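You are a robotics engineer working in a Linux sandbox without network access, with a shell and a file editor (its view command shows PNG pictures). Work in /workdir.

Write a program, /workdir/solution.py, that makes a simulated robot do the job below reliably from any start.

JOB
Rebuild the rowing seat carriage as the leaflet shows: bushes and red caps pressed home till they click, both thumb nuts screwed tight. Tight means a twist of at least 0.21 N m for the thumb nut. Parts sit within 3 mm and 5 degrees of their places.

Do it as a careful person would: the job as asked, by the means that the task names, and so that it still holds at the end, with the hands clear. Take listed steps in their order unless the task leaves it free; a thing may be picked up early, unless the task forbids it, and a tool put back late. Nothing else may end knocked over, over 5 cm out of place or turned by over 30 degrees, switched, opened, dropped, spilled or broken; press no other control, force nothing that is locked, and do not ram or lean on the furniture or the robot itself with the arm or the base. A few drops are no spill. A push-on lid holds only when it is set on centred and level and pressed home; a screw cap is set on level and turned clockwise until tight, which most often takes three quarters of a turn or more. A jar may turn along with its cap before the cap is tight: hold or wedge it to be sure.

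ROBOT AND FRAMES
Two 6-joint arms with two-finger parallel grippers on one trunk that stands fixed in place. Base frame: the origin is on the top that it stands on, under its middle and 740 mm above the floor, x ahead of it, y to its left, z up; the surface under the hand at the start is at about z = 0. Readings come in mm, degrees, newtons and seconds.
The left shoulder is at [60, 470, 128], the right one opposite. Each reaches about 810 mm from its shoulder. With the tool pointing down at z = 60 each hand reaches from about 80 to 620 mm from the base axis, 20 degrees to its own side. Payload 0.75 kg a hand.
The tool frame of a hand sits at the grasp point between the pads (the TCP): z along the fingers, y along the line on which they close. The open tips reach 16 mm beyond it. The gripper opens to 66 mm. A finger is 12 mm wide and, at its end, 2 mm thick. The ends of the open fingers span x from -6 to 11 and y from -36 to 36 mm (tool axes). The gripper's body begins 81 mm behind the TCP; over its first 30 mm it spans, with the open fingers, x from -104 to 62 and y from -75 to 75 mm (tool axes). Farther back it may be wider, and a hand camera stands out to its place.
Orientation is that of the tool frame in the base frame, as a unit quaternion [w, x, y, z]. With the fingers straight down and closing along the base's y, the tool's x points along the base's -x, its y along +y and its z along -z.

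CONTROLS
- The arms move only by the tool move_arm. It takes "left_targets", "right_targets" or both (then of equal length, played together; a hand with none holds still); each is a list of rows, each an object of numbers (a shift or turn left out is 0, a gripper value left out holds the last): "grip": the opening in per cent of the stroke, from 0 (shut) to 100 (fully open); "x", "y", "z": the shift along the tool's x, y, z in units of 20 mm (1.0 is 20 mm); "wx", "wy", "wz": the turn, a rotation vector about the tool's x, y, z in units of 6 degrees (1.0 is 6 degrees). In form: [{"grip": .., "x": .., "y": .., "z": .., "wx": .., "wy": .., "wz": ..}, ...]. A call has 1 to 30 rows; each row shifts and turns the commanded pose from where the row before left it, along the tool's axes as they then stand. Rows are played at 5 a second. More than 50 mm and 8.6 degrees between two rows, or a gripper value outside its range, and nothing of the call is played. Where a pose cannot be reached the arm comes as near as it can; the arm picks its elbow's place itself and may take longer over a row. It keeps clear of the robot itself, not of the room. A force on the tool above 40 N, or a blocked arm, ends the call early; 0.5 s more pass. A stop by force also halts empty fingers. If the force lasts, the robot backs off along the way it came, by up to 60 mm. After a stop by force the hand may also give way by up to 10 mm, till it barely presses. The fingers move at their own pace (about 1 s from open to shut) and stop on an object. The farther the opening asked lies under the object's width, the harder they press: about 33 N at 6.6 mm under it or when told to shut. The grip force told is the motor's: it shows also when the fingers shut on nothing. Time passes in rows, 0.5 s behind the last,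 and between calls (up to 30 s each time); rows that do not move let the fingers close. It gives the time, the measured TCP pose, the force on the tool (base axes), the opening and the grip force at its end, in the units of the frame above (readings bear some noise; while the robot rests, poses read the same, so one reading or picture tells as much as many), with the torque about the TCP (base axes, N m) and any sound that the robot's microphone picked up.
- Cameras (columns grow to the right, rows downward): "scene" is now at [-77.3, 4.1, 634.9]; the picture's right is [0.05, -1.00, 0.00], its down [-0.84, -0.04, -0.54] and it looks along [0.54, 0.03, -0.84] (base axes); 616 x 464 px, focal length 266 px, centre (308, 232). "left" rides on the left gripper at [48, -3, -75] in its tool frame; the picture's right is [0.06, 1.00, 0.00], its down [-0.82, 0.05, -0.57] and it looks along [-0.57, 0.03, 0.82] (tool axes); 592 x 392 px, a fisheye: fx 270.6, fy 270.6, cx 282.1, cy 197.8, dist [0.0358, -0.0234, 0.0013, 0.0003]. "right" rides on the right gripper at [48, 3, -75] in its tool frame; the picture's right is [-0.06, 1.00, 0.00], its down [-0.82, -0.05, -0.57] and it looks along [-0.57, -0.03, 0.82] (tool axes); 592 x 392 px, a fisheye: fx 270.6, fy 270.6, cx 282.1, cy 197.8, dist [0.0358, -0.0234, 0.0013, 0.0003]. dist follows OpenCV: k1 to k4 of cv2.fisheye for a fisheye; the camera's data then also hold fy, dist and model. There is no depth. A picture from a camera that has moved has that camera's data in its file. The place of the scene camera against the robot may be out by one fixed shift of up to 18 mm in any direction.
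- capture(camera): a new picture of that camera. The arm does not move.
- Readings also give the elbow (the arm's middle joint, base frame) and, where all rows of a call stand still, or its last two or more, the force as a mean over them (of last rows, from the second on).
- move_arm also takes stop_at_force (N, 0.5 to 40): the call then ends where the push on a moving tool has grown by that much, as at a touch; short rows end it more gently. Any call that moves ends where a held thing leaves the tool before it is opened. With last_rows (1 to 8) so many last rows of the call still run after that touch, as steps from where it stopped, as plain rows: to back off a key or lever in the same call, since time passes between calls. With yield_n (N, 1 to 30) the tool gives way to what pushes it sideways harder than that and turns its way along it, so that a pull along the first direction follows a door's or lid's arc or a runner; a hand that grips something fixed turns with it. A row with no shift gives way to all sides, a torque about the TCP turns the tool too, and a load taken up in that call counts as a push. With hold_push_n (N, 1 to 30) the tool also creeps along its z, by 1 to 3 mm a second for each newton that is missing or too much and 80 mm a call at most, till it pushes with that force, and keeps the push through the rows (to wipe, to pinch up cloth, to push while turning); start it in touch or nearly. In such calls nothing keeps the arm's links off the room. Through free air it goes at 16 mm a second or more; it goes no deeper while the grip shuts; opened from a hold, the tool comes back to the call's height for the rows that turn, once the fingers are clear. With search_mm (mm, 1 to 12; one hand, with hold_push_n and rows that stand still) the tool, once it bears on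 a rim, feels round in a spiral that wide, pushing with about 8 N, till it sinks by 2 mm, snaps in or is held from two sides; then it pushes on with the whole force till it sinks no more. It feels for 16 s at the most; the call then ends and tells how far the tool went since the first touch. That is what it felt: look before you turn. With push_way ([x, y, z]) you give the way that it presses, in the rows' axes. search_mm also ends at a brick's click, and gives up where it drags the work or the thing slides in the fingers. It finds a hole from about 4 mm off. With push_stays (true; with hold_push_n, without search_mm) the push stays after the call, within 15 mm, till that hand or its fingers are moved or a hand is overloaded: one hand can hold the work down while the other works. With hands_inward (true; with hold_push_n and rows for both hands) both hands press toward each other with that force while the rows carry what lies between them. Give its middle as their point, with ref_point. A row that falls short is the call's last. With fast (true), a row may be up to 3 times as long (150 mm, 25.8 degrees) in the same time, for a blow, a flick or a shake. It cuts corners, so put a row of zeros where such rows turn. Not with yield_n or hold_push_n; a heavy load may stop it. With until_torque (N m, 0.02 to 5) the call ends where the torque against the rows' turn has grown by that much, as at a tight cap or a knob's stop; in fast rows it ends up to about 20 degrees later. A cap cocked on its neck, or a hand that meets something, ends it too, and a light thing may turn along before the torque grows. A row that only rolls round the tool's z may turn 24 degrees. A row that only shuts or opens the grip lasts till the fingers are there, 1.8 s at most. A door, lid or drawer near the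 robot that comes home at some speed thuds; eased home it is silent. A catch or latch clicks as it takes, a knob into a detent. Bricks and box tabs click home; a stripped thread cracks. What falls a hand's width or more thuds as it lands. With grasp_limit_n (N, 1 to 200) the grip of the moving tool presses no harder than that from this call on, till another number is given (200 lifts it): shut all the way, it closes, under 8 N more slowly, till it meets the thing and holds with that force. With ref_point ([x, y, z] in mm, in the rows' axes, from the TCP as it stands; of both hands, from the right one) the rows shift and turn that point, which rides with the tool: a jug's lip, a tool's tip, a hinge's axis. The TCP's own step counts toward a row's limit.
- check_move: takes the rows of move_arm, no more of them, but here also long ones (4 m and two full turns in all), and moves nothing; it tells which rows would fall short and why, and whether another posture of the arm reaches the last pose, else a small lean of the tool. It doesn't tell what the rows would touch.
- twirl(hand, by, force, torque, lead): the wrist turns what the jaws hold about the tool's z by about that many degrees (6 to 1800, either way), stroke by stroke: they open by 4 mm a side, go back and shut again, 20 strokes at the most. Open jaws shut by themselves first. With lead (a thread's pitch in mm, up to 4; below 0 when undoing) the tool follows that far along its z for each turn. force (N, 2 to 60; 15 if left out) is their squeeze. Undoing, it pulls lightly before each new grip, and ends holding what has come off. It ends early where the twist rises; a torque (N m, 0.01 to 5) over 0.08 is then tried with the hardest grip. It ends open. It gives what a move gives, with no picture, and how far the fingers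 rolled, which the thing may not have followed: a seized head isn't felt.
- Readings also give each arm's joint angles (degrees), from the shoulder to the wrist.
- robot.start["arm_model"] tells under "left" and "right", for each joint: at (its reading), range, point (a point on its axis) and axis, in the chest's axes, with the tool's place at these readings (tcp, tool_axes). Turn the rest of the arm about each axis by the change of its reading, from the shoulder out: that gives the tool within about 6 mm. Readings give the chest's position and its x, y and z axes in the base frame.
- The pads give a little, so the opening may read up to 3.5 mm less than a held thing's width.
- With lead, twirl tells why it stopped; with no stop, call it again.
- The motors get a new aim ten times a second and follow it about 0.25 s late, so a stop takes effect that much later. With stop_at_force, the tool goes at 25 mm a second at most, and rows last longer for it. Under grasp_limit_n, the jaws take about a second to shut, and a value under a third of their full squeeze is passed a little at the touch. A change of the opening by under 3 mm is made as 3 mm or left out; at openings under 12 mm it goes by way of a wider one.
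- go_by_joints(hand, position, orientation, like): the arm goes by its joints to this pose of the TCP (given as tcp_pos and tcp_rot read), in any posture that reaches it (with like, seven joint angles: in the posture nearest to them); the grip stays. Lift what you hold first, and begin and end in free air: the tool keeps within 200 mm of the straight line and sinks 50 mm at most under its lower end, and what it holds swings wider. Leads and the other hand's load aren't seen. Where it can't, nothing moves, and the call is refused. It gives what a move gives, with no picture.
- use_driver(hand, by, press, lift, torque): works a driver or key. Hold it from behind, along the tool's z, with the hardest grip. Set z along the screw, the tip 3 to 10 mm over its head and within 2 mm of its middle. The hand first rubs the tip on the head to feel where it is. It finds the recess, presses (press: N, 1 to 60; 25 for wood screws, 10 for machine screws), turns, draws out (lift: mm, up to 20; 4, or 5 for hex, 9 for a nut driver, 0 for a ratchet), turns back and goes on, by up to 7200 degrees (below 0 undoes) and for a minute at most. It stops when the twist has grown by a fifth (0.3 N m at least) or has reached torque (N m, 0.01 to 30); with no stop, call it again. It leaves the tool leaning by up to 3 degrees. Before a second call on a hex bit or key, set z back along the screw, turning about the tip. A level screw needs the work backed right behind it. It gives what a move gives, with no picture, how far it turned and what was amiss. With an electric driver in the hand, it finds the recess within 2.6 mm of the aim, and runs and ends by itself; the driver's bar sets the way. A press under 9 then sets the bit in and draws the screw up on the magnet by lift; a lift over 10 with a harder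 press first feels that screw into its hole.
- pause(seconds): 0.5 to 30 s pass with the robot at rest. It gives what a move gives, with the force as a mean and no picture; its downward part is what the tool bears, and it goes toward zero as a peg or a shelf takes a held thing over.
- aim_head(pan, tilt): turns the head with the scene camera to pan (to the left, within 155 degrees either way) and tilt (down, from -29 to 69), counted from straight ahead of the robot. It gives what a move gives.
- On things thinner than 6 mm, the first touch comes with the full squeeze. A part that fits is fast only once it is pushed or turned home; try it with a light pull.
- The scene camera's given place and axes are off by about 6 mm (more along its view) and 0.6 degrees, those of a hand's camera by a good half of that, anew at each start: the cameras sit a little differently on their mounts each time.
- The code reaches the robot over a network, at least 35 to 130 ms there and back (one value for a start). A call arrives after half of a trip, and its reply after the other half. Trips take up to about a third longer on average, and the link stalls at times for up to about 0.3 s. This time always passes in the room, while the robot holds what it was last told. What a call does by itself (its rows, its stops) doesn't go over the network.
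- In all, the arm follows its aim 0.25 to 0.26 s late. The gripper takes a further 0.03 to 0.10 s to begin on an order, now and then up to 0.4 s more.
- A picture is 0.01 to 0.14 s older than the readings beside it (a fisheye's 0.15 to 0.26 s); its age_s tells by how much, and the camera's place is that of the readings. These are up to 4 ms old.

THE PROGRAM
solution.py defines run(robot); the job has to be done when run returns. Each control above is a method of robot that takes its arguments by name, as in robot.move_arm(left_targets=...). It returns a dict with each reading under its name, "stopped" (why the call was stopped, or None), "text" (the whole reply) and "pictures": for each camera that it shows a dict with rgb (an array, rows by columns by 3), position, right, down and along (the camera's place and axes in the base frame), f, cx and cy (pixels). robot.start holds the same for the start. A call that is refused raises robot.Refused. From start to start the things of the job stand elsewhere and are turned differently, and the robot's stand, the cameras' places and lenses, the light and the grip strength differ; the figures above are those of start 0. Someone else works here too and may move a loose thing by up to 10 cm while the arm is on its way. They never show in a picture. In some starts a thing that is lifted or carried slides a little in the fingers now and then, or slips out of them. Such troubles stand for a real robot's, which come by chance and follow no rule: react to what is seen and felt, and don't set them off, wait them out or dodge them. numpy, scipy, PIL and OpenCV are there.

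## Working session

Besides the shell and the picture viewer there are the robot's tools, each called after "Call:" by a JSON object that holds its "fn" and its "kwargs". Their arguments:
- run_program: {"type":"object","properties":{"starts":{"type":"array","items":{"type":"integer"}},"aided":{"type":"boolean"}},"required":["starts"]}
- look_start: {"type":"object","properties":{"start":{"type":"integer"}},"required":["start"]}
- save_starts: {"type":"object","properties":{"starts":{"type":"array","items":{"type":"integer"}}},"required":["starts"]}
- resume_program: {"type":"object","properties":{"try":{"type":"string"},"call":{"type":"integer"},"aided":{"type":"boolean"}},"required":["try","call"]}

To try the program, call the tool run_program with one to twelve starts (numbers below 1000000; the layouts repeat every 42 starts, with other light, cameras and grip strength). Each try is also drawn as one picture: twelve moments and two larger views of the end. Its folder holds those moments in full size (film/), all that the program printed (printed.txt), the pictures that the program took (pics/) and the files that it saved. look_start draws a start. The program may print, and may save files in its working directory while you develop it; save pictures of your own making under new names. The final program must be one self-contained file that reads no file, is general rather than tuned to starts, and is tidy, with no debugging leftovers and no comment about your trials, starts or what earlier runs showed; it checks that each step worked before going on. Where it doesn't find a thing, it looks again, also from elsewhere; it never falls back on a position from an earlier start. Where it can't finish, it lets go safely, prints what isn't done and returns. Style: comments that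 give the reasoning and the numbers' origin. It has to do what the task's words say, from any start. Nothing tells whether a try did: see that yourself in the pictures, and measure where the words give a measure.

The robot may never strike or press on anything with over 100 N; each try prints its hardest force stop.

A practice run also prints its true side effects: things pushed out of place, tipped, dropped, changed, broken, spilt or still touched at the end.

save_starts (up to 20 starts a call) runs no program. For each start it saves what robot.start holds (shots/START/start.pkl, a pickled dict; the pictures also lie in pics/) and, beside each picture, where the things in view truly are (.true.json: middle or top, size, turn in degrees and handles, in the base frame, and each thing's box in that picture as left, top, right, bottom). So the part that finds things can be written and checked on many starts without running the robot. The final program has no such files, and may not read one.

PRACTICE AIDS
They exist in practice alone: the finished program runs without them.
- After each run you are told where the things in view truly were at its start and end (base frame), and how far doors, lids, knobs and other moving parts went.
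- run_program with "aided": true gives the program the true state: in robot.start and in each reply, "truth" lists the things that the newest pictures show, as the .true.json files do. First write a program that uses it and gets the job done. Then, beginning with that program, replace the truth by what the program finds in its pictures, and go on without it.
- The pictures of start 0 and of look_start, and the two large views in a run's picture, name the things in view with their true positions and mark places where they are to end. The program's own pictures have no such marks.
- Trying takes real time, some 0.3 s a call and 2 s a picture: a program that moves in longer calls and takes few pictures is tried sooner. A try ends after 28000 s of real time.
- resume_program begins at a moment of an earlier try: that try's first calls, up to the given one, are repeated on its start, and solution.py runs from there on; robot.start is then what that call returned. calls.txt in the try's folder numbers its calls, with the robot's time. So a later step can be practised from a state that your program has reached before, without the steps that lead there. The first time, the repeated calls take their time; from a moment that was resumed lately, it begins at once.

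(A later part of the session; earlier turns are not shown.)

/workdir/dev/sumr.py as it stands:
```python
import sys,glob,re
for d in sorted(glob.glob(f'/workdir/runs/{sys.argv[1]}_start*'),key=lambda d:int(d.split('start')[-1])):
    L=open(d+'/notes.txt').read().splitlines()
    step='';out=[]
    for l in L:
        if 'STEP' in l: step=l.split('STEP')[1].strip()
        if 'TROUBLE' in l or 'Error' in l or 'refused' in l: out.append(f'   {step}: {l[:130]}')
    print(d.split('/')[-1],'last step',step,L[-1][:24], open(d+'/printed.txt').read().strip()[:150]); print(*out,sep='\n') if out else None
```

```bash
cd /workdir; for s in 42 45 47 49; do echo == $s; tail -n 25 runs/025_start$s/notes.txt; done
```

```text
== 42
[209 p50 t358]    near 0.00 [-0. -0.  0.  0.  0.  0.]
[209 p50 t358] Traceback (most recent call last):
  File "solution.py", line 2369, in run
    try: _run(robot)
         ~~~~^^^^^^^
  File "solution.py", line 2334, in run
    job.do(step)
    ~~~~~~^^^^^^
  File "solution.py", line 2303, in do
    self.fetch(step.kind)
    ~~~~~~~~~~^^^^^^^^^^^
  File "solution.py", line 1994, in fetch
    self.pick_plate() if kind is PLATE else self.pick(kind)
                                            ~~~~~~~~~^^^^^^
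  File "solution.py", line 1914, in pick
    choice, worthwhile = self.candidate(kind), False
                         ~~~~~~~~~~~~~~^^^^^^
  File "solution.py", line 1837, in candidate
    cell, failed = cells_of(part.middle), self.failures(part)
                                          ~~~~~~~~~~~~~^^^^^^
  File "solution.py", line 1831, in failures
    return [tool for tool in self.failed if length(part.middle - tool[:3, 3]) < 12 + part.kind.radius]
                                                                                     ^^^^^^^^^^^^^^^^
AttributeError: 'Plate' object has no attribute 'radius'

== 45
[240 p55 t407]    near 0.00 [-0. -0. -0.  0.  0.  0.]
[240 p55 t407] Traceback (most recent call last):
  File "solution.py", line 2369, in run
    try: _run(robot)
         ~~~~^^^^^^^
  File "solution.py", line 2334, in run
    job.do(step)
    ~~~~~~^^^^^^
  File "solution.py", line 2303, in do
    self.fetch(step.kind)
    ~~~~~~~~~~^^^^^^^^^^^
  File "solution.py", line 1994, in fetch
    self.pick_plate() if kind is PLATE else self.pick(kind)
                                            ~~~~~~~~~^^^^^^
  File "solution.py", line 1914, in pick
    choice, worthwhile = self.candidate(kind), False
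                         ~~~~~~~~~~~~~~^^^^^^
  File "solution.py", line 1837, in candidate
    cell, failed = cells_of(part.middle), self.failures(part)
                                          ~~~~~~~~~~~~~^^^^^^
  File "solution.py", line 1831, in failures
    return [tool for tool in self.failed if length(part.middle - tool[:3, 3]) < 12 + part.kind.radius]
                                                                                     ^^^^^^^^^^^^^^^^
AttributeError: 'Plate' object has no attribute 'radius'

== 47
[102 p27 t196]    sees seat roller [209.5  90.5  24.9] 0 0.77;
[102 p27 t196] Traceback (most recent call last):
  File "solution.py", line 2369, in run
    try: _run(robot)
         ~~~~^^^^^^^
  File "solution.py", line 2334, in run
    job.do(step)
    ~~~~~~^^^^^^
  File "solution.py", line 2303, in do
    self.fetch(step.kind)
    ~~~~~~~~~~^^^^^^^^^^^
  File "solution.py", line 1994, in fetch
    self.pick_plate() if kind is PLATE else self.pick(kind)
                                            ~~~~~~~~~^^^^^^
  File "solution.py", line 1914, in pick
    choice, worthwhile = self.candidate(kind), False
                         ~~~~~~~~~~~~~~^^^^^^
  File "solution.py", line 1837, in candidate
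    cell, failed = cells_of(part.middle), self.failures(part)
                                          ~~~~~~~~~~~~~^^^^^^
  File "solution.py", line 1831, in failures
    return [tool for tool in self.failed if length(part.middle - tool[:3, 3]) < 12 + part.kind.radius]
                                                                                     ^^^^^^^^^^^^^^^^
AttributeError: 'Plate' object has no attribute 'radius'

== 49
[122 p34 t233]    sees seat roller [444.   -8.8  24.9] 0 0.49;
[122 p34 t233] Traceback (most recent call last):
  File "solution.py", line 2369, in run
    try: _run(robot)
         ~~~~^^^^^^^
  File "solution.py", line 2334, in run
    job.do(step)
    ~~~~~~^^^^^^
  File "solution.py", line 2303, in do
    self.fetch(step.kind)
    ~~~~~~~~~~^^^^^^^^^^^
  File "solution.py", line 1994, in fetch
    self.pick_plate() if kind is PLATE else self.pick(kind)
                                            ~~~~~~~~~^^^^^^
  File "solution.py", line 1914, in pick
    choice, worthwhile = self.candidate(kind), False
                         ~~~~~~~~~~~~~~^^^^^^
  File "solution.py", line 1837, in candidate
    cell, failed = cells_of(part.middle), self.failures(part)
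                                          ~~~~~~~~~~~~~^^^^^^
  File "solution.py", line 1831, in failures
    return [tool for tool in self.failed if length(part.middle - tool[:3, 3]) < 12 + part.kind.radius]
                                                                                     ^^^^^^^^^^^^^^^^
AttributeError: 'Plate' object has no attribute 'radius'
```

```bash
cd /workdir; python3 dev/sumr.py 025 | cut -c1-220 | head -120
```

```text
025_start27 last step 14 push cap [566 p121 t983]    check 
   2 seat roller: [102 p26 t184] TROUBLE stopped in row 7 (left hand): the held thing left the tool; the commanded pose is now the measured one
   11 thumb nut: [408 p101 t713] TROUBLE the thumb nut has not taken its thread
025_start33 last step 14 push cap [553 p115 t903]    check 
025_start38 last step 14 push cap [621 p135 t1025]    chec 
   11 thumb nut: [418 p103 t701] TROUBLE the thumb nut has not taken its thread
   11 thumb nut: [438 p109 t739] TROUBLE the thumb nut has not taken its thread
025_start41 last step 12 thumb nut [765 p221 t1522] TROUBLE Stopped: no thumb nut is found within reach. Not done: thumb nut, push cap, push cap.
   4 bronze bush: [148 p39 t269] TROUBLE stopped in row 6 (left hand): the held thing left the tool; the commanded pose is now the measured one
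   11 thumb nut: [420 p103 t727] TROUBLE the thumb nut is not on its pin
   12 thumb nut: [515 p117 t912] TROUBLE the arm is in its own way
   12 thumb nut: [530 p122 t953] TROUBLE the arm is in its own way
   12 thumb nut: [637 p167 t1206] TROUBLE no thumb nut is found within reach
   12 thumb nut: [650 p173 t1250] TROUBLE the arm is in its own way
   12 thumb nut: [765 p221 t1522] TROUBLE no thumb nut is found within reach
025_start42 last step 6 guide roller  CRASH
   6 guide roller: AttributeError: 'Plate' object has no attribute 'radius'
025_start43 last step 14 push cap [490 p102 t772]    check 
025_start44 last step 14 push cap [549 p118 t927]    check 
   11 thumb nut: [391 p96 t662] TROUBLE the thumb nut has not taken its thread
025_start45 last step 6 guide roller  CRASH
   6 guide roller: AttributeError: 'Plate' object has no attribute 'radius'
025_start46 last step 14 push cap [618 p125 t998]    check 
   13 push cap: [556 p110 t912] TROUBLE stopped in row 10 (right hand): the held thing left the tool; the commanded pose is now the measured one
   13 push cap: [570 p114 t931] TROUBLE the fingers missed the push cap
025_start47 last step 2 seat roller  CRASH
   2 seat roller: AttributeError: 'Plate' object has no attribute 'radius'
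025_start48 last step 14 push cap [694 p164 t1180]    chec 
   10 side plate: [384 p93 t662] TROUBLE the side plate is no longer where it was
   14 push cap: [599 p130 t1014] TROUBLE the fingers met something above the push cap
   14 push cap: [621 p139 t1056] TROUBLE the fingers met something above the push cap
   14 push cap: [643 p148 t1099] TROUBLE the fingers met something above the push cap
025_start49 last step 3 seat roller  CRASH
   3 seat roller: AttributeError: 'Plate' object has no attribute 'radius'
```

```bash
cd /workdir; cat src/70_job*
```

```text
# ------------------------------------------------------------------ fetching parts

class Bench:
    """Both hands and what they know of the table: finds a part and gets it into the right hand."""

    def __init__(self, robot):
        self.robot, self.belief = robot, Belief()
        self.room = Room(self.belief)
        self.left, self.right = self.hands = [Hand(robot, hand, self.room) for hand in ("left", "right")]
        self.failed = []        # the tool poses from which going for the wanted part has come to nothing
        self.searches = 0       # how often the whole table has been searched for it

    def scene_pose(self, stated, state):
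        return nudge(stated, state[self.belief.at["scene"]])

    def scene(self):
        return View(self.robot.capture(camera="scene")["pictures"]["scene"])

    def survey(self):
        """Find the frame and the parts, and learn the errors of both arms."""
        belief = self.belief
        for hand in self.hands:
            hand.find_fingers(self.robot.start["pictures"][hand.hand])
            hand.jump(hand.home)
        for pan, tilt in ((0, 60), (-15, 52), (15, 66)):
            self.robot.aim_head(pan=pan, tilt=tilt)
            view = self.scene()
            rough = spot_frame(view)
            if rough is not None:
                break
        else:
            raise Trouble("the frame is not in sight")
        belief.mean[belief.at["frame"]] = rough

        def place_of(state):
            return invert(self.scene_pose(view.pose, state)) @ belief.frame(state)

        start = search_edges(view, DECK_EDGES, place_of, belief.mean, belief.cov, greyness(view), (4, 3, 2))
        fit = fit_edges(view, lambda _: DECK_EDGES, place_of, belief.mean, belief.cov, (3, 2, 1.5), to_wood, start)
        say("scene frame", fit.share, fit.state[:9])  #DEV
        belief.mean, belief.cov = fit.state, fit.cov
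        self.study(view)
        for hand in self.hands:
            hand.get_bearings()
            hand.rest()
        self.study(view)

    def study(self, scene):
        """List the parts and map the table anew from a picture of the scene camera."""
        room, view = self.room, scene.without([])
        view.pose = self.scene_pose(scene.pose, self.belief.mean)
        room.clear()
        if not room.lid and not self.holder(PLATE):
            off_tray = (abs(carry(invert(self.belief.frame()), GROUND)[..., :2]) > TRAY_HALF).any(-1)
            place = spot_plate(view, off_tray & (length(GROUND - self.right.chain.shoulder) < 720))
            room.loose += [] if place is None else [Part(PLATE, place)]
        room.notice(view)
        room.carve(view)
        say("loose", *[f"{p.kind.name} {p.middle[:2].round()} {off_upright(p.axis):.0f} {p.score:.2f};" for p in room.loose if p.score > .5])  #DEV

    def overview(self):
        for hand in self.hands:
            hand.rest()
        self.study(self.scene())

    def holder(self, kind):
        return next((hand for hand in self.hands if hand.load is not None and hand.load.kind is kind), None)

    def use(self, hand):
        """Only one arm is over the table at a time."""
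        (self.left if hand is self.right else self.right).rest()
        return hand

    def take_note(self, view):
        self.room.notice(view, 320)
        self.room.carve(view, 450)
        say("   sees", *[f"{p.kind.name} {p.middle} {off_upright(p.axis):.0f} {p.score:.2f};" for p in self.room.loose if p.close or p.kind in self.room.upset])  #DEV

    def look_round(self, point, aside=0.0):
        """Look down on a place with the nearer hand, or with the right one wherever that reaches."""
        hand = self.right if length(point[:2] - self.right.chain.shoulder[:2]) < 600 else self.left
        view = self.use(hand).look_down(point * [1, 1, 0], 175, aside)
        # What seemed to be clutter from afar may turn out to be open table with the part on it.
        self.room.carve(view, 450)
        self.take_note(view)

    def search(self, kind):
        """Ever wider looks for a part that is missing; yields after each."""
        self.overview()
        yield True
        self.room.upset.add(kind)
        self.overview()
        yield True
        middle = self.belief.frame()[:3, 3]
        spots = [spot for spot in GROUND[15::35, 20::35].reshape(-1, 3) if self.room.on_table(spot)]
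        for point, aside in [(middle, 70), (middle, -70), *sorted(zip(spots, repeat(0)), key=lambda item: length(item[0] - middle))]:
            self.look_round(point, aside)
            yield True
        self.failed, self.searches = [], self.searches + 1

    def failures(self, part):
        return [tool for tool in self.failed if length(part.middle - tool[:3, 3]) < 12 + part.kind.radius]

    def candidate(self, kind):
        """The part of this kind that is easiest to take, the hand for it, and the grasp's yaw and tilt; or None."""
        best = 90, None
        for hand, part in product((self.right, self.left), self.room.loose):
            cell, failed = cells_of(part.middle), self.failures(part)
            if part.kind is kind and (part.sure or self.room.top[cell]) and not (part.close and self.room.clutter[cell]):
                # The left hand has to pass the part on, a poor match may be no part at all,
                # and one that has fallen on the frame is in the way.
                doubt = 18 * len(failed) if part.sure else 40 * len(failed) + 90 * ramp(part.score, 0.7, 0.25)
                in_the_way = part.middle[2] > DECK and part.sure
                extra = 3 * (hand is self.left) + doubt - 8 * part.close - 25 * in_the_way
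                cost, *grasp = hand.best_grasp(part, best[0] - extra, failed)
                if grasp[0] is not None:
                    best = cost + extra, (part, hand, *grasp)
        if best[1]: say("candidate", kind.name, best[0], best[1][1].hand, best[1][0].middle, best[1][0].axis, best[1][0].score, *best[1][2:])  #DEV
        return best[1]

    def measure(self, view, part):
        """Refine the pose of a part that lies loose. Gives the share of its edges that fit."""
        kind, upset = part.kind, part.kind in self.room.upset
        view = view.without(self.room.silhouettes(view, self.room.on_frame()))

        def fitted(place):
            start = Part(kind, place)
            spread = [4, 4, 2, 6, 6, 12] if start.lies else [4, 4, 2, 0.3, 0.3, 10 if kind.flutes else 0]
            place, share = fit_part(view, view.pose, start, spread)
            # An outline may fit in a wrong attitude, but the colours do not. Highlights miscolour up to a tenth.
            if upset and kind.hub:
                share -= 2 * max(miscoloured(view, view.pose, kind, place) - 0.1, 0)
            return share * (0.5 if upset and wrong_end(view, view.pose, kind, place) else 1), place

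        # A part that may have fallen is tried the other way round, and then in every attitude.
        others = [[part.end_for_end()] * (not (kind.reversible or part.ends_known)),
                  [part.resting(axes, view.pose[:3, 3]) for axes in kind.attitudes(30)]]
        share, place = fitted(part.place)
        for starts, enough, better in zip(others * upset, (1, 0.72), (0.04, 0.12)):
            if starts and share < enough:
                other = max(map(fitted, starts), key=lambda fit: fit[0])
                say("   other", share, other[0], other[1][:3, 2])  #DEV
                share, place = other if other[0] > share + better else (share, place)
        say("   near", share, step_to(place, part.place))  #DEV
        if share > 0.45:
            part.place, part.ends_known = place, share > 0.62
        return share

    def go_for(self, part, hand, yaw, tilt):
        """One step toward a round part: a look from near, or a look from nearer still and the grasp.

        False if the step has shown nothing that is worth going on with.
        """
        kind = part.kind
        self.use(hand)
        if not part.close:
            self.take_note(hand.look_from(hand.above(part, hand.grasp(part, yaw, min(tilt, 24)), 85 - kind.height)))
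            return any(other.close and other.kind is kind and length(other.middle - part.middle) < 30 + 30 * part.lies
                       for other in self.room.loose)
        share = self.measure(hand.look_from(hand.above(part, hand.grasp(part, yaw, tilt), 22), kind.opening), part)
        # A part that may lie any way is matched more easily by chance. In poor light the edges may
        # never be clear; the part's colour has then placed it well enough.
        if share < (0.6 if part.lies else 0.45) and not (len(self.failures(part)) > 1 and part.score > 0.75):
            part.close = False
            return False
        _, *grasp = hand.best_grasp(part)
        if grasp[0] is None:
            return False
        tool, axis = hand.grasp(part, *grasp), part.axis
        # The arm's errors change with its posture, so a grasp from elsewhere needs a look of its own.
        if length(step_to(tool, hand.tool())[3:]) > 50:
            self.measure(hand.look_from(hand.above(part, tool, 22), kind.opening), part)
            if part.axis @ axis < 0.9:
                return False
            tool = hand.grasp(part, grasp[0] + part.lies * wrap(heading(part.axis) - heading(axis)), grasp[1])
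        hand.take(part, tool)
        self.room.loose.remove(part)
        hand.withdraw(25)
        return True

    def pick(self, kind):
        """Take a round part of this kind with either hand."""
        search = self.search(kind)
        for _ in range(80):
            choice, worthwhile = self.candidate(kind), False
            if choice is None:
                if next(search, False):
                    continue
                break
            part, _, *grasp = choice
            try:
                worthwhile = self.go_for(*choice)
            finally:
                if not worthwhile:
                    self.failed.append(pose(part.middle, leaning(*grasp)))
                    if len(self.failures(part)) > 1:
                        self.room.upset.add(kind)
            if self.holder(kind):
                return
        raise Trouble(f"no {kind.name} is found within reach")

    def pick_plate(self):
        """Find out which side the plate's flange is on and how it leans, and take it by the flange."""
        hand = self.use(self.right)
        for aside in (0, 60, -60, 120):
            part = next((part for part in self.room.loose if part.kind is PLATE), None)
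            if part is not None:
                view = hand.look_down(part.middle, 190, aside)
                part.place, share = max((fit_part(view, view.pose, Part(PLATE, part.place @ pose(axes=turn(Z * yaw))),
                                                  [8, 8, 8, 6, 6, 4], reaches=(12, 8, 5, 3, 2)) for yaw in (0, 180)),
                                        key=lambda fit: fit[1])
                say("   plate", share, part.middle, part.axis * 57.3, heading(part.place[:3, 0]))  #DEV
                if share > 0.72:
                    break
            self.overview()
        else:
            raise Trouble("the side plate is not found")
        part.close = True
        self.take_note(view)
        cost, *grasp = hand.best_grasp(part)
        say("candidate plate", cost, *grasp)  #DEV
        if grasp[0] is None:
            raise Trouble("the side plate is out of reach")
        view = hand.look_from(hand.above(part, hand.grasp(part, *grasp), 25), PLATE.opening)
        place, share = fit_part(view, view.pose, part, [3, 3, 3, 2, 2, 1])
        say("   near", share, step_to(place, part.place))  #DEV
        if share < 0.6:
            raise Trouble("the side plate is no longer where it was")
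        part.place = place
        hand.take(part, hand.grasp(part, *grasp))
        self.room.loose.remove(part)
        hand.withdraw(50)

    def hand_over(self, hand):
        """Put the held part down where the right hand can best take it."""
        spots = GROUND[::5, ::5].reshape(-1, 3)
        spots = spots[(length(spots - self.right.chain.shoulder) < 570) & (length(spots - hand.chain.shoulder) < 700)]
        spots = spots[self.room.on_table(spots)]
        # A gripper that is tilted far needs more room.
        askew = abs(hand.skew(hand.load.kind, hand.load.axis)) > 20
        room = self.room.clearance(spots[:, None] + (60 if askew else 15) * spokes(8) + 5 * Z).min(1)
        way = length(spots - hand.tool()[:3, 3]) + length(spots - self.belief.frame()[:3, 3])
        points, best, wanted = gripper_points(round(hand.width + 11)), (80, None), 1.2
        for index in np.argsort(way + 20 * (40 - room))[:60]:
            tools = {yaw: hand.setting_down(spots[index], yaw) for yaw in range(0, 360, 30)}
            costs = sorted((hand.awkwardness(tool, points) + (40 - room[index]) / 8, yaw) for yaw, tool in tools.items())
            for cost, yaw in costs:
                part = hand.as_left(tools[yaw])
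                more, *grasp = self.right.best_grasp(part, best[0] - cost)
                if grasp[0] is not None:
                    best, wanted = (cost + more, (spots[index], yaw)), 7 if part.lies else 1.2
                if not part.lies:
                    break
            if best[0] < wanted:
                break
        if best[1] is None:
            raise Trouble("no free place to put a part down")
        say("hand over", *best)  #DEV
        hand.put_down(*best[1])

    def fetch(self, kind):
        """Get a part of this kind into the right hand, held from straight above."""
        for _ in range(8):
            if not self.holder(kind):
                self.pick_plate() if kind is PLATE else self.pick(kind)
            hand = self.use(self.holder(kind))
            hand.look()
            if kind is PLATE or (hand is self.right and off_upright(-hand.load.axis) < 8):
                return
            self.hand_over(hand)
        raise Trouble(f"could not get a good hold of a {kind.name}")


# ------------------------------------------------------------------ the job

# seat is the height of a part's underside when it is home; until it is pressed or screwed it stands higher by 'proud'.
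Step = namedtuple("Step", "kind pin seat proud")
STEPS = [Step(kind, pin, seat, proud) for kind, pins, seat, proud in (
    (RING, AXLES, DECK, 0), (SEAT_ROLLER, AXLES, 36, 0), (BUSH, AXLES, 74, 10), (GUIDE_ROLLER, THIN_PINS, DECK, 0),
    (SLEEVE, THIN_PINS, 50, 0), (PLATE, [ALL_PINS], 90.5, 0), (NUT, AXLES, 94.5, 6.5), (CAP, THIN_PINS, 94.5, 6)) for pin in pins]


class Job(Bench):
    """The leaflet's steps, each done with the right hand, which alone reaches all four pins."""

    PRESS = 38.0        # just under the force at which the robot ends a move
    TWIST = 0.38        # 0.21 N m are asked for; the wrist's friction adds 0.06 to the reading, and its noise 0.04
    THREAD = 1700.0     # the degrees from the start of a nut's thread to its seat

    def on_pin(self, step, height, yaw=0.0):
        return self.belief.frame() @ pose([step.pin.x, step.pin.y, height], turn(Z * yaw))
< truncated lines 294-327 >
        else:
            yaw = self.best_yaw(step, lambda yaw: self.holding_at(step, step.seat, yaw), hand.width + 11, self.tried)
            aside = 0
        hand.travel(hand.nearest(shifted(self.holding_at(step, top + 22, yaw), aside)))
        self.tried.append(heading(-hand.tool()[:3, 0]))
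        self.belief.loosen("frame", [0.5, 0.5, 0.3])
        if not hand.see_frame(hand.look()):
            raise Trouble("the frame is not seen where it was")
        if step.kind is PLATE:
            hand.settle(self.holding_at(step, top + 18, yaw), 3)
            hand.look()
        hand.settle(hand.raised(self.holding_at(step, top, yaw), 7))
        return yaw

    def feel_for_pin(self, push):
        self.right.play([{}] * 3, hold_push_n=push, search_mm=4)
        say("   search", self.right.reading["stopped"], *[l for l in self.right.reading["text"].splitlines() if "first touch" in l or "heard" in l], invert(self.belief.frame())[:3] @ self.right.carried.place[:, 3])  #DEV
        self.right.check_load()

    def lower(self, step, yaw):
        """Lower the held part over its pin as far as it slides."""
        hand, plate = self.right, step.kind is PLATE
        bores = [[pin.x, pin.y, 0] for pin in AXLES + THIN_PINS] if plate else [[0, 0, 0]]
        low = max(step.pin.smooth, step.seat + step.proud + 3)
        for attempt in range(2 if plate else 4):
            if attempt:
                self.feel_for_pin(8)
            hand.reach(self.holding_at(step, step.seat + step.proud - 2, yaw), 4, force=10 if plate else 14)
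            if plate or hand.carried.place[2, 3] > low:
                # What rests on a pin's end or shoulder twists in the pads, which only the camera can tell.
                hand.look()
            if carry(hand.carried.place, bores)[:, 2].max() < low:
                return
        raise Trouble(f"the {step.kind.name} does not go over its pin")

    def push_on(self, step, yaw):
        """Set the held cap on its pin lightly, as a hard push on its rim would tip it in the fingers, and push it on.

        The arm gives by up to 25 mm under the full force, so the aim lies that much deeper.
        """
        hand = self.right
        hand.reach(self.holding_at(step, step.seat + step.proud - 3, yaw), 4, force=6)
        say("   cap at", carry(invert(self.belief.frame()), hand.carried.place[:3, 3]) - [step.pin.x, step.pin.y, 0])  #DEV
        if not hand.clicked and hand.carried.place[2, 3] > step.pin.top - 2:
            self.feel_for_pin(8)
        if not hand.clicked:
            hand.reach(self.holding_at(step, step.seat - 25, yaw), 27, self.PRESS)
        if not hand.clicked and hand.carried.place[2, 3] > step.seat + step.proud + 2:
            self.feel_for_pin(15)

    def start_thread(self, step, yaw):
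        """Set the held nut on its axle, lean on it lightly, and turn it about its own axis to take the thread."""
        hand = self.right
        hand.reach(self.holding_at(step, step.seat + step.proud - 4, yaw), 7, force=5)
        # The shoulder leans on the nut and the wrist alone turns it: a large joint that reverses would lift it off.
        touch, path = hand.carried.place[2, 3], [hand.lowered(hand.angles, 4)]
        by = min(200, 150 - hand.angles[5])
        for turned in np.linspace(0, by, int(abs(by) / 8) + 2):
            angles = hand.spared(hand.solve(self.holding_at(step, touch - 4, yaw - turned)), path[0], np.array([6, 6]))
            path.append(np.r_[path[0][:3], angles[3:]])
        hand.follow(path[:2])
        hand.follow(path[2:], until_torque=self.TWIST)
        self.turned += hand.angles[5] - path[0][5]
        say("   thread", touch, self.turned, hand.reading["stopped"], carry(invert(self.belief.frame()), hand.carried.place[:3, 3]))  #DEV
        # A nut that has taken its thread stands on the axle's middle. Any other would fall when it is let go.
        view, lid = hand.look(), self.room.lid.place
        plate, share = fit_part(view, view.pose, Part(PLATE, self.belief.frame() @ lid), [3, 3, 3, 0.7, 0.7, 0.7])
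        x, y, z = carry(lid @ invert(plate), hand.carried.place[:3, 3])
        say("   on axle", share, np.array([x - step.pin.x, y - step.pin.y, z]))  #DEV
        aside = np.hypot(x - step.pin.x, y - step.pin.y) > (3 if share > 0.55 else 5.5)
        if self.turned < 250 and (aside or hand.carried.place[2, 3] > touch + 2.5):
            hand.roll(-self.turned - 5, 12)
            raise Trouble("the thumb nut has not taken its thread")

    def tighten(self):
        """Turn on in small steps, as the wrist adds up to 0.3 N m a degree. True once the twist reads enough twice."""
        hand, firm = self.right, 0
        for _ in range(32):
            if firm < 2 and hand.angles[5] < 168:
                hand.roll(0 if firm else 0.8)
                firm = firm + 1 if hand.twist > self.TWIST else 0
                say("   tighten", hand.angles[5], hand.twist)  #DEV
        return firm == 2

    def screw(self, step):
        """Screw down the nut that is between the fingers, stroke by stroke. True once it is tight."""
        hand = self.right
        for _ in range(9):
            # Going back by whole flutes, the pads meet the knob as they left it.
            hand.grip(NUT.opening - 2)
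            hand.roll(-45 * ((hand.angles[5] + 168) // 45))
            facing = heading(-hand.tool()[:3, 0])
            hand.settle(pose(self.on_pin(step, step.seat + 14 + TIP)[:3, 3], leaning(facing)), 1)
            hand.grip(0)
            if not hand.holds(NUT):
                break
            # A stop takes 0.3 s, so the stroke that may reach the seat is a slow one.
            before = hand.angles[5]
            free = hand.roll(150 - before, 24 if self.turned < self.THREAD - 450 else 9, until_torque=0.2)
            tight = not free and self.tighten()
            self.turned += hand.angles[5] - before
            say("   stroke", self.turned, free, tight, hand.width, 100 * hand.reading["right_torque"][2], *[l for l in hand.reading["text"].splitlines() if "heard" in l])  #DEV
            if tight:
                # One that stops well before the end of its thread has met something other than its seat.
                return self.turned > self.THREAD - 500
        return False

    def put_on(self, step, yaw):
        """Bring the held part down on its pin, let it go, and note whether it was felt or heard to be home."""
        hand, kind = self.right, step.kind
        hand.clicked = False
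        {NUT: self.start_thread, CAP: self.push_on}.get(kind, self.lower)(step, yaw)
        height, hand.load = hand.carried.place[2, 3], None
        self.home = hand.clicked if step.proud else height < step.seat + 5
        self.mount(step)
        if kind is NUT:
            self.home = self.screw(step)
        hand.grip(kind.opening - 1)
        clear = max(step.pin.top, max(height, step.seat) + kind.height) + (48 if kind is PLATE else 22)
        hand.withdraw(clear - carry(hand.tool(), TIP * Z)[2])

    def mount(self, step):
        self.mounted = Part(step.kind, pose([step.pin.x, step.pin.y, step.seat]))
        self.room.fitted.append(self.mounted)

    def unmount(self):
        self.room.fitted.remove(self.mounted)
        self.mounted = None

    def press(self, step):
        """Press a bush or a cap home with the fingertips. True if it clicked."""
        hand, top = self.right, step.seat + step.kind.height
        # On a bush the tips stand on the flange, either side of the axle's end.
        opening = 17 if step.kind is BUSH else 6
        yaw = self.best_yaw(step, lambda yaw: self.tips_at(step, top, yaw), opening, ())
        hand.travel(hand.nearest(self.tips_at(step, top + step.proud + 22, yaw)), opening)
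        hand.settle(hand.raised(self.tips_at(step, top + step.proud, yaw), 7))
        hand.clicked = False
        hand.reach(self.tips_at(step, top - 25, yaw), 26, self.PRESS)
        hand.withdraw(top + step.proud + 25 - carry(hand.tool(), TIP * Z)[2])
        return hand.clicked

    def see_on_pin(self, view, step, heights, spread):
        """The best fit, as (share, Part), of a part that stands on its pin at about one of these heights."""
        fits = [(0, None)]
        for height in heights:
            place, share = fit_part(view, view.pose, Part(step.kind, self.on_pin(step, height)), spread)
            say("   check", share, step_to(place, self.on_pin(step, step.seat)))  #DEV
            if length(place[:2, 3] - self.on_pin(step, 0)[:2, 3]) < 5:
                fits.append((share, Part(step.kind, place)))
        return max(fits, key=lambda fit: fit[0])

    def inspect(self, step):
        """The part that is seen on a pin, or None. Looks from a second and third side if need be."""
        hand, kind, tried, views = self.right, step.kind, [], []
        spread = np.array([1.5, 1.5, 4, 2, 2, 1] if kind is PLATE else [1, 1, 4, 0.3, 0.3, 10 if kind.flutes else 0])
        for look in range(3):
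            if look or length(hand.tool()[:2, 3] - self.on_pin(step, 0)[:2, 3]) > 70:
                yaw = self.best_yaw(step, lambda yaw: self.tips_at(step, 125, yaw), STROKE, tried)
                height = 200 if kind is PLATE else step.pin.top + kind.height / 2 + 37
                views.append(hand.look_from(self.tips_at(step, height, yaw)))
            else:
                if hand.width < kind.opening - 3:
                    hand.grip(STROKE)
                views.append(hand.look())
            tried.append(heading(-hand.tool()[:3, 0]))
            share, part = self.see_on_pin(views[-1], step, (step.seat, step.seat + (step.proud or 10)), spread)
            if share > 0.5:
                return part
        # It may have cocked and stuck farther up. So loose a fit has to hold in two views.
        heights = np.arange(step.pin.top - 4, step.seat, -13)
        fits = sorted((self.see_on_pin(view, step, heights, spread + [1.5, 1.5, 3, 9, 9, 0]) for view in views),
                      key=lambda fit: -fit[0])
        (best, part), (second, other) = fits[:2]
        return part if best > 0.6 and second > 0.45 and length(part.middle - other.middle) < 8 else None

    def secure(self, step):
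        """See that the part on a pin is down on its seat and, where it has to be, pressed or screwed fast."""
        kind = step.kind
        if kind is BUSH and not self.home:
            self.home = self.press(step)
        for attempt in range(4):
            part = self.inspect(step)
            if part is None and self.home:
                return
            if part is None:
                self.unmount()
                self.room.upset.add(kind)
                self.lost_at = self.on_pin(step, 0)[:3, 3]
                raise Trouble(f"the {kind.name} is not on its pin")
            # The eye judges a height to about 3 mm, so it overrules the hand only where it clearly differs.
            high = carry(part.place, kind.hull)[:, 2].max() - step.seat - kind.height
            if (self.home and high < 7) or (not step.proud and high < 4):
                return
            if kind not in (BUSH, CAP):
                self.regrip(step, part)
            elif high < 3 and attempt > 1:
                # What is low and has stayed silent under two more full pushes has clicked unheard.
                return
            else:
                self.home = self.press(step)
        raise Trouble(f"the {kind.name} does not go home")

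    def regrip(self, step, part):
        """Take a part again that has stuck on its pin or is not yet tight, and go on with it."""
        hand = self.right
        yaw = (hand.best_grasp(part)[1] if step.kind is PLATE else
               self.best_yaw(step, lambda yaw: hand.grasp(part, yaw, 0), step.kind.opening))
        tool = hand.grasp(part, yaw, 0)
        hand.travel(hand.nearest(hand.above(part, tool, max(25, step.pin.top + 20 - part.middle[2]))), step.kind.opening)
        hand.take(part, tool)
        self.unmount()
        self.put_on(step, heading((invert(self.belief.frame()) @ part.place)[:3, 0]) * (step.kind is not PLATE))

    def recover(self, step):
        """Get the hands clear after a mishap, and find out where things now are."""
        fell = None
        for hand in self.hands:
            if hand.load is not None and not hand.holds(hand.load.kind):
                fell, hand.load = hand.carried, None
                self.room.upset.add(fell.kind)
                self.lost_at = fell.middle
            hand.get_clear()
        if fell and self.mounted is None and length(fell.middle[:2] - self.on_pin(step, 0)[:2, 3]) < 80:
            self.use(self.right)
            if self.inspect(step):
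                self.mount(step)
        if self.mounted is not None or self.holder(PLATE):
            return
        if self.right.load is not None and self.tried:
            # If it fails from two sides, the fault is more likely in the hold than in the aim.
            if len(self.tried) % 2 == 0:
                self.hand_over(self.right)
            self.right.get_bearings()
            return
        self.overview()
        if self.lost_at is not None:
            point, self.lost_at = self.lost_at, None
            self.look_round(point)

    def do(self, step):
        self.mounted, self.home, self.tried, self.turned = None, False, [], 0.0
        self.failed, self.searches, self.lost_at, trouble = [], 0, None, None
        for _ in range(10):
            try:
                if trouble:
                    self.recover(step)
                if self.mounted is None:
                    self.fetch(step.kind)
                    self.turned = 0.0
                    self.put_on(step, self.aim(step))
                self.secure(step)
                return
            except (Trouble, self.robot.Refused) as error:
                trouble = error
                say("TROUBLE", error)  #DEV
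            if self.searches > 1:
                break
        raise Trouble(trouble)

    def finish(self):
        """Put back what is still held, and take both hands away."""
        for hand in self.hands:
            with suppress(Trouble, self.robot.Refused):
                if hand.load is not None:
                    self.use(hand).put_back()
        for hand in self.hands:
            with suppress(Trouble, self.robot.Refused):
                if self.room.field is not None:
                    hand.rest()


def run(robot):
    robot = logged(robot)  #DEV
    job, done = Job(robot), 0
    try:
        job.survey()
        for step in STEPS:
            say("STEP", done, step.kind.name); checkpoint(job, done)  #DEV
            job.do(step)
            done += 1
            if step.kind is PLATE:
                # What lay under the plate is now in sight.
                job.overview()
    except (Trouble, robot.Refused) as trouble:
        print(f"Stopped: {trouble}. Not done: {', '.join(step.kind.name for step in STEPS[done:])}.")
    job.finish()
```

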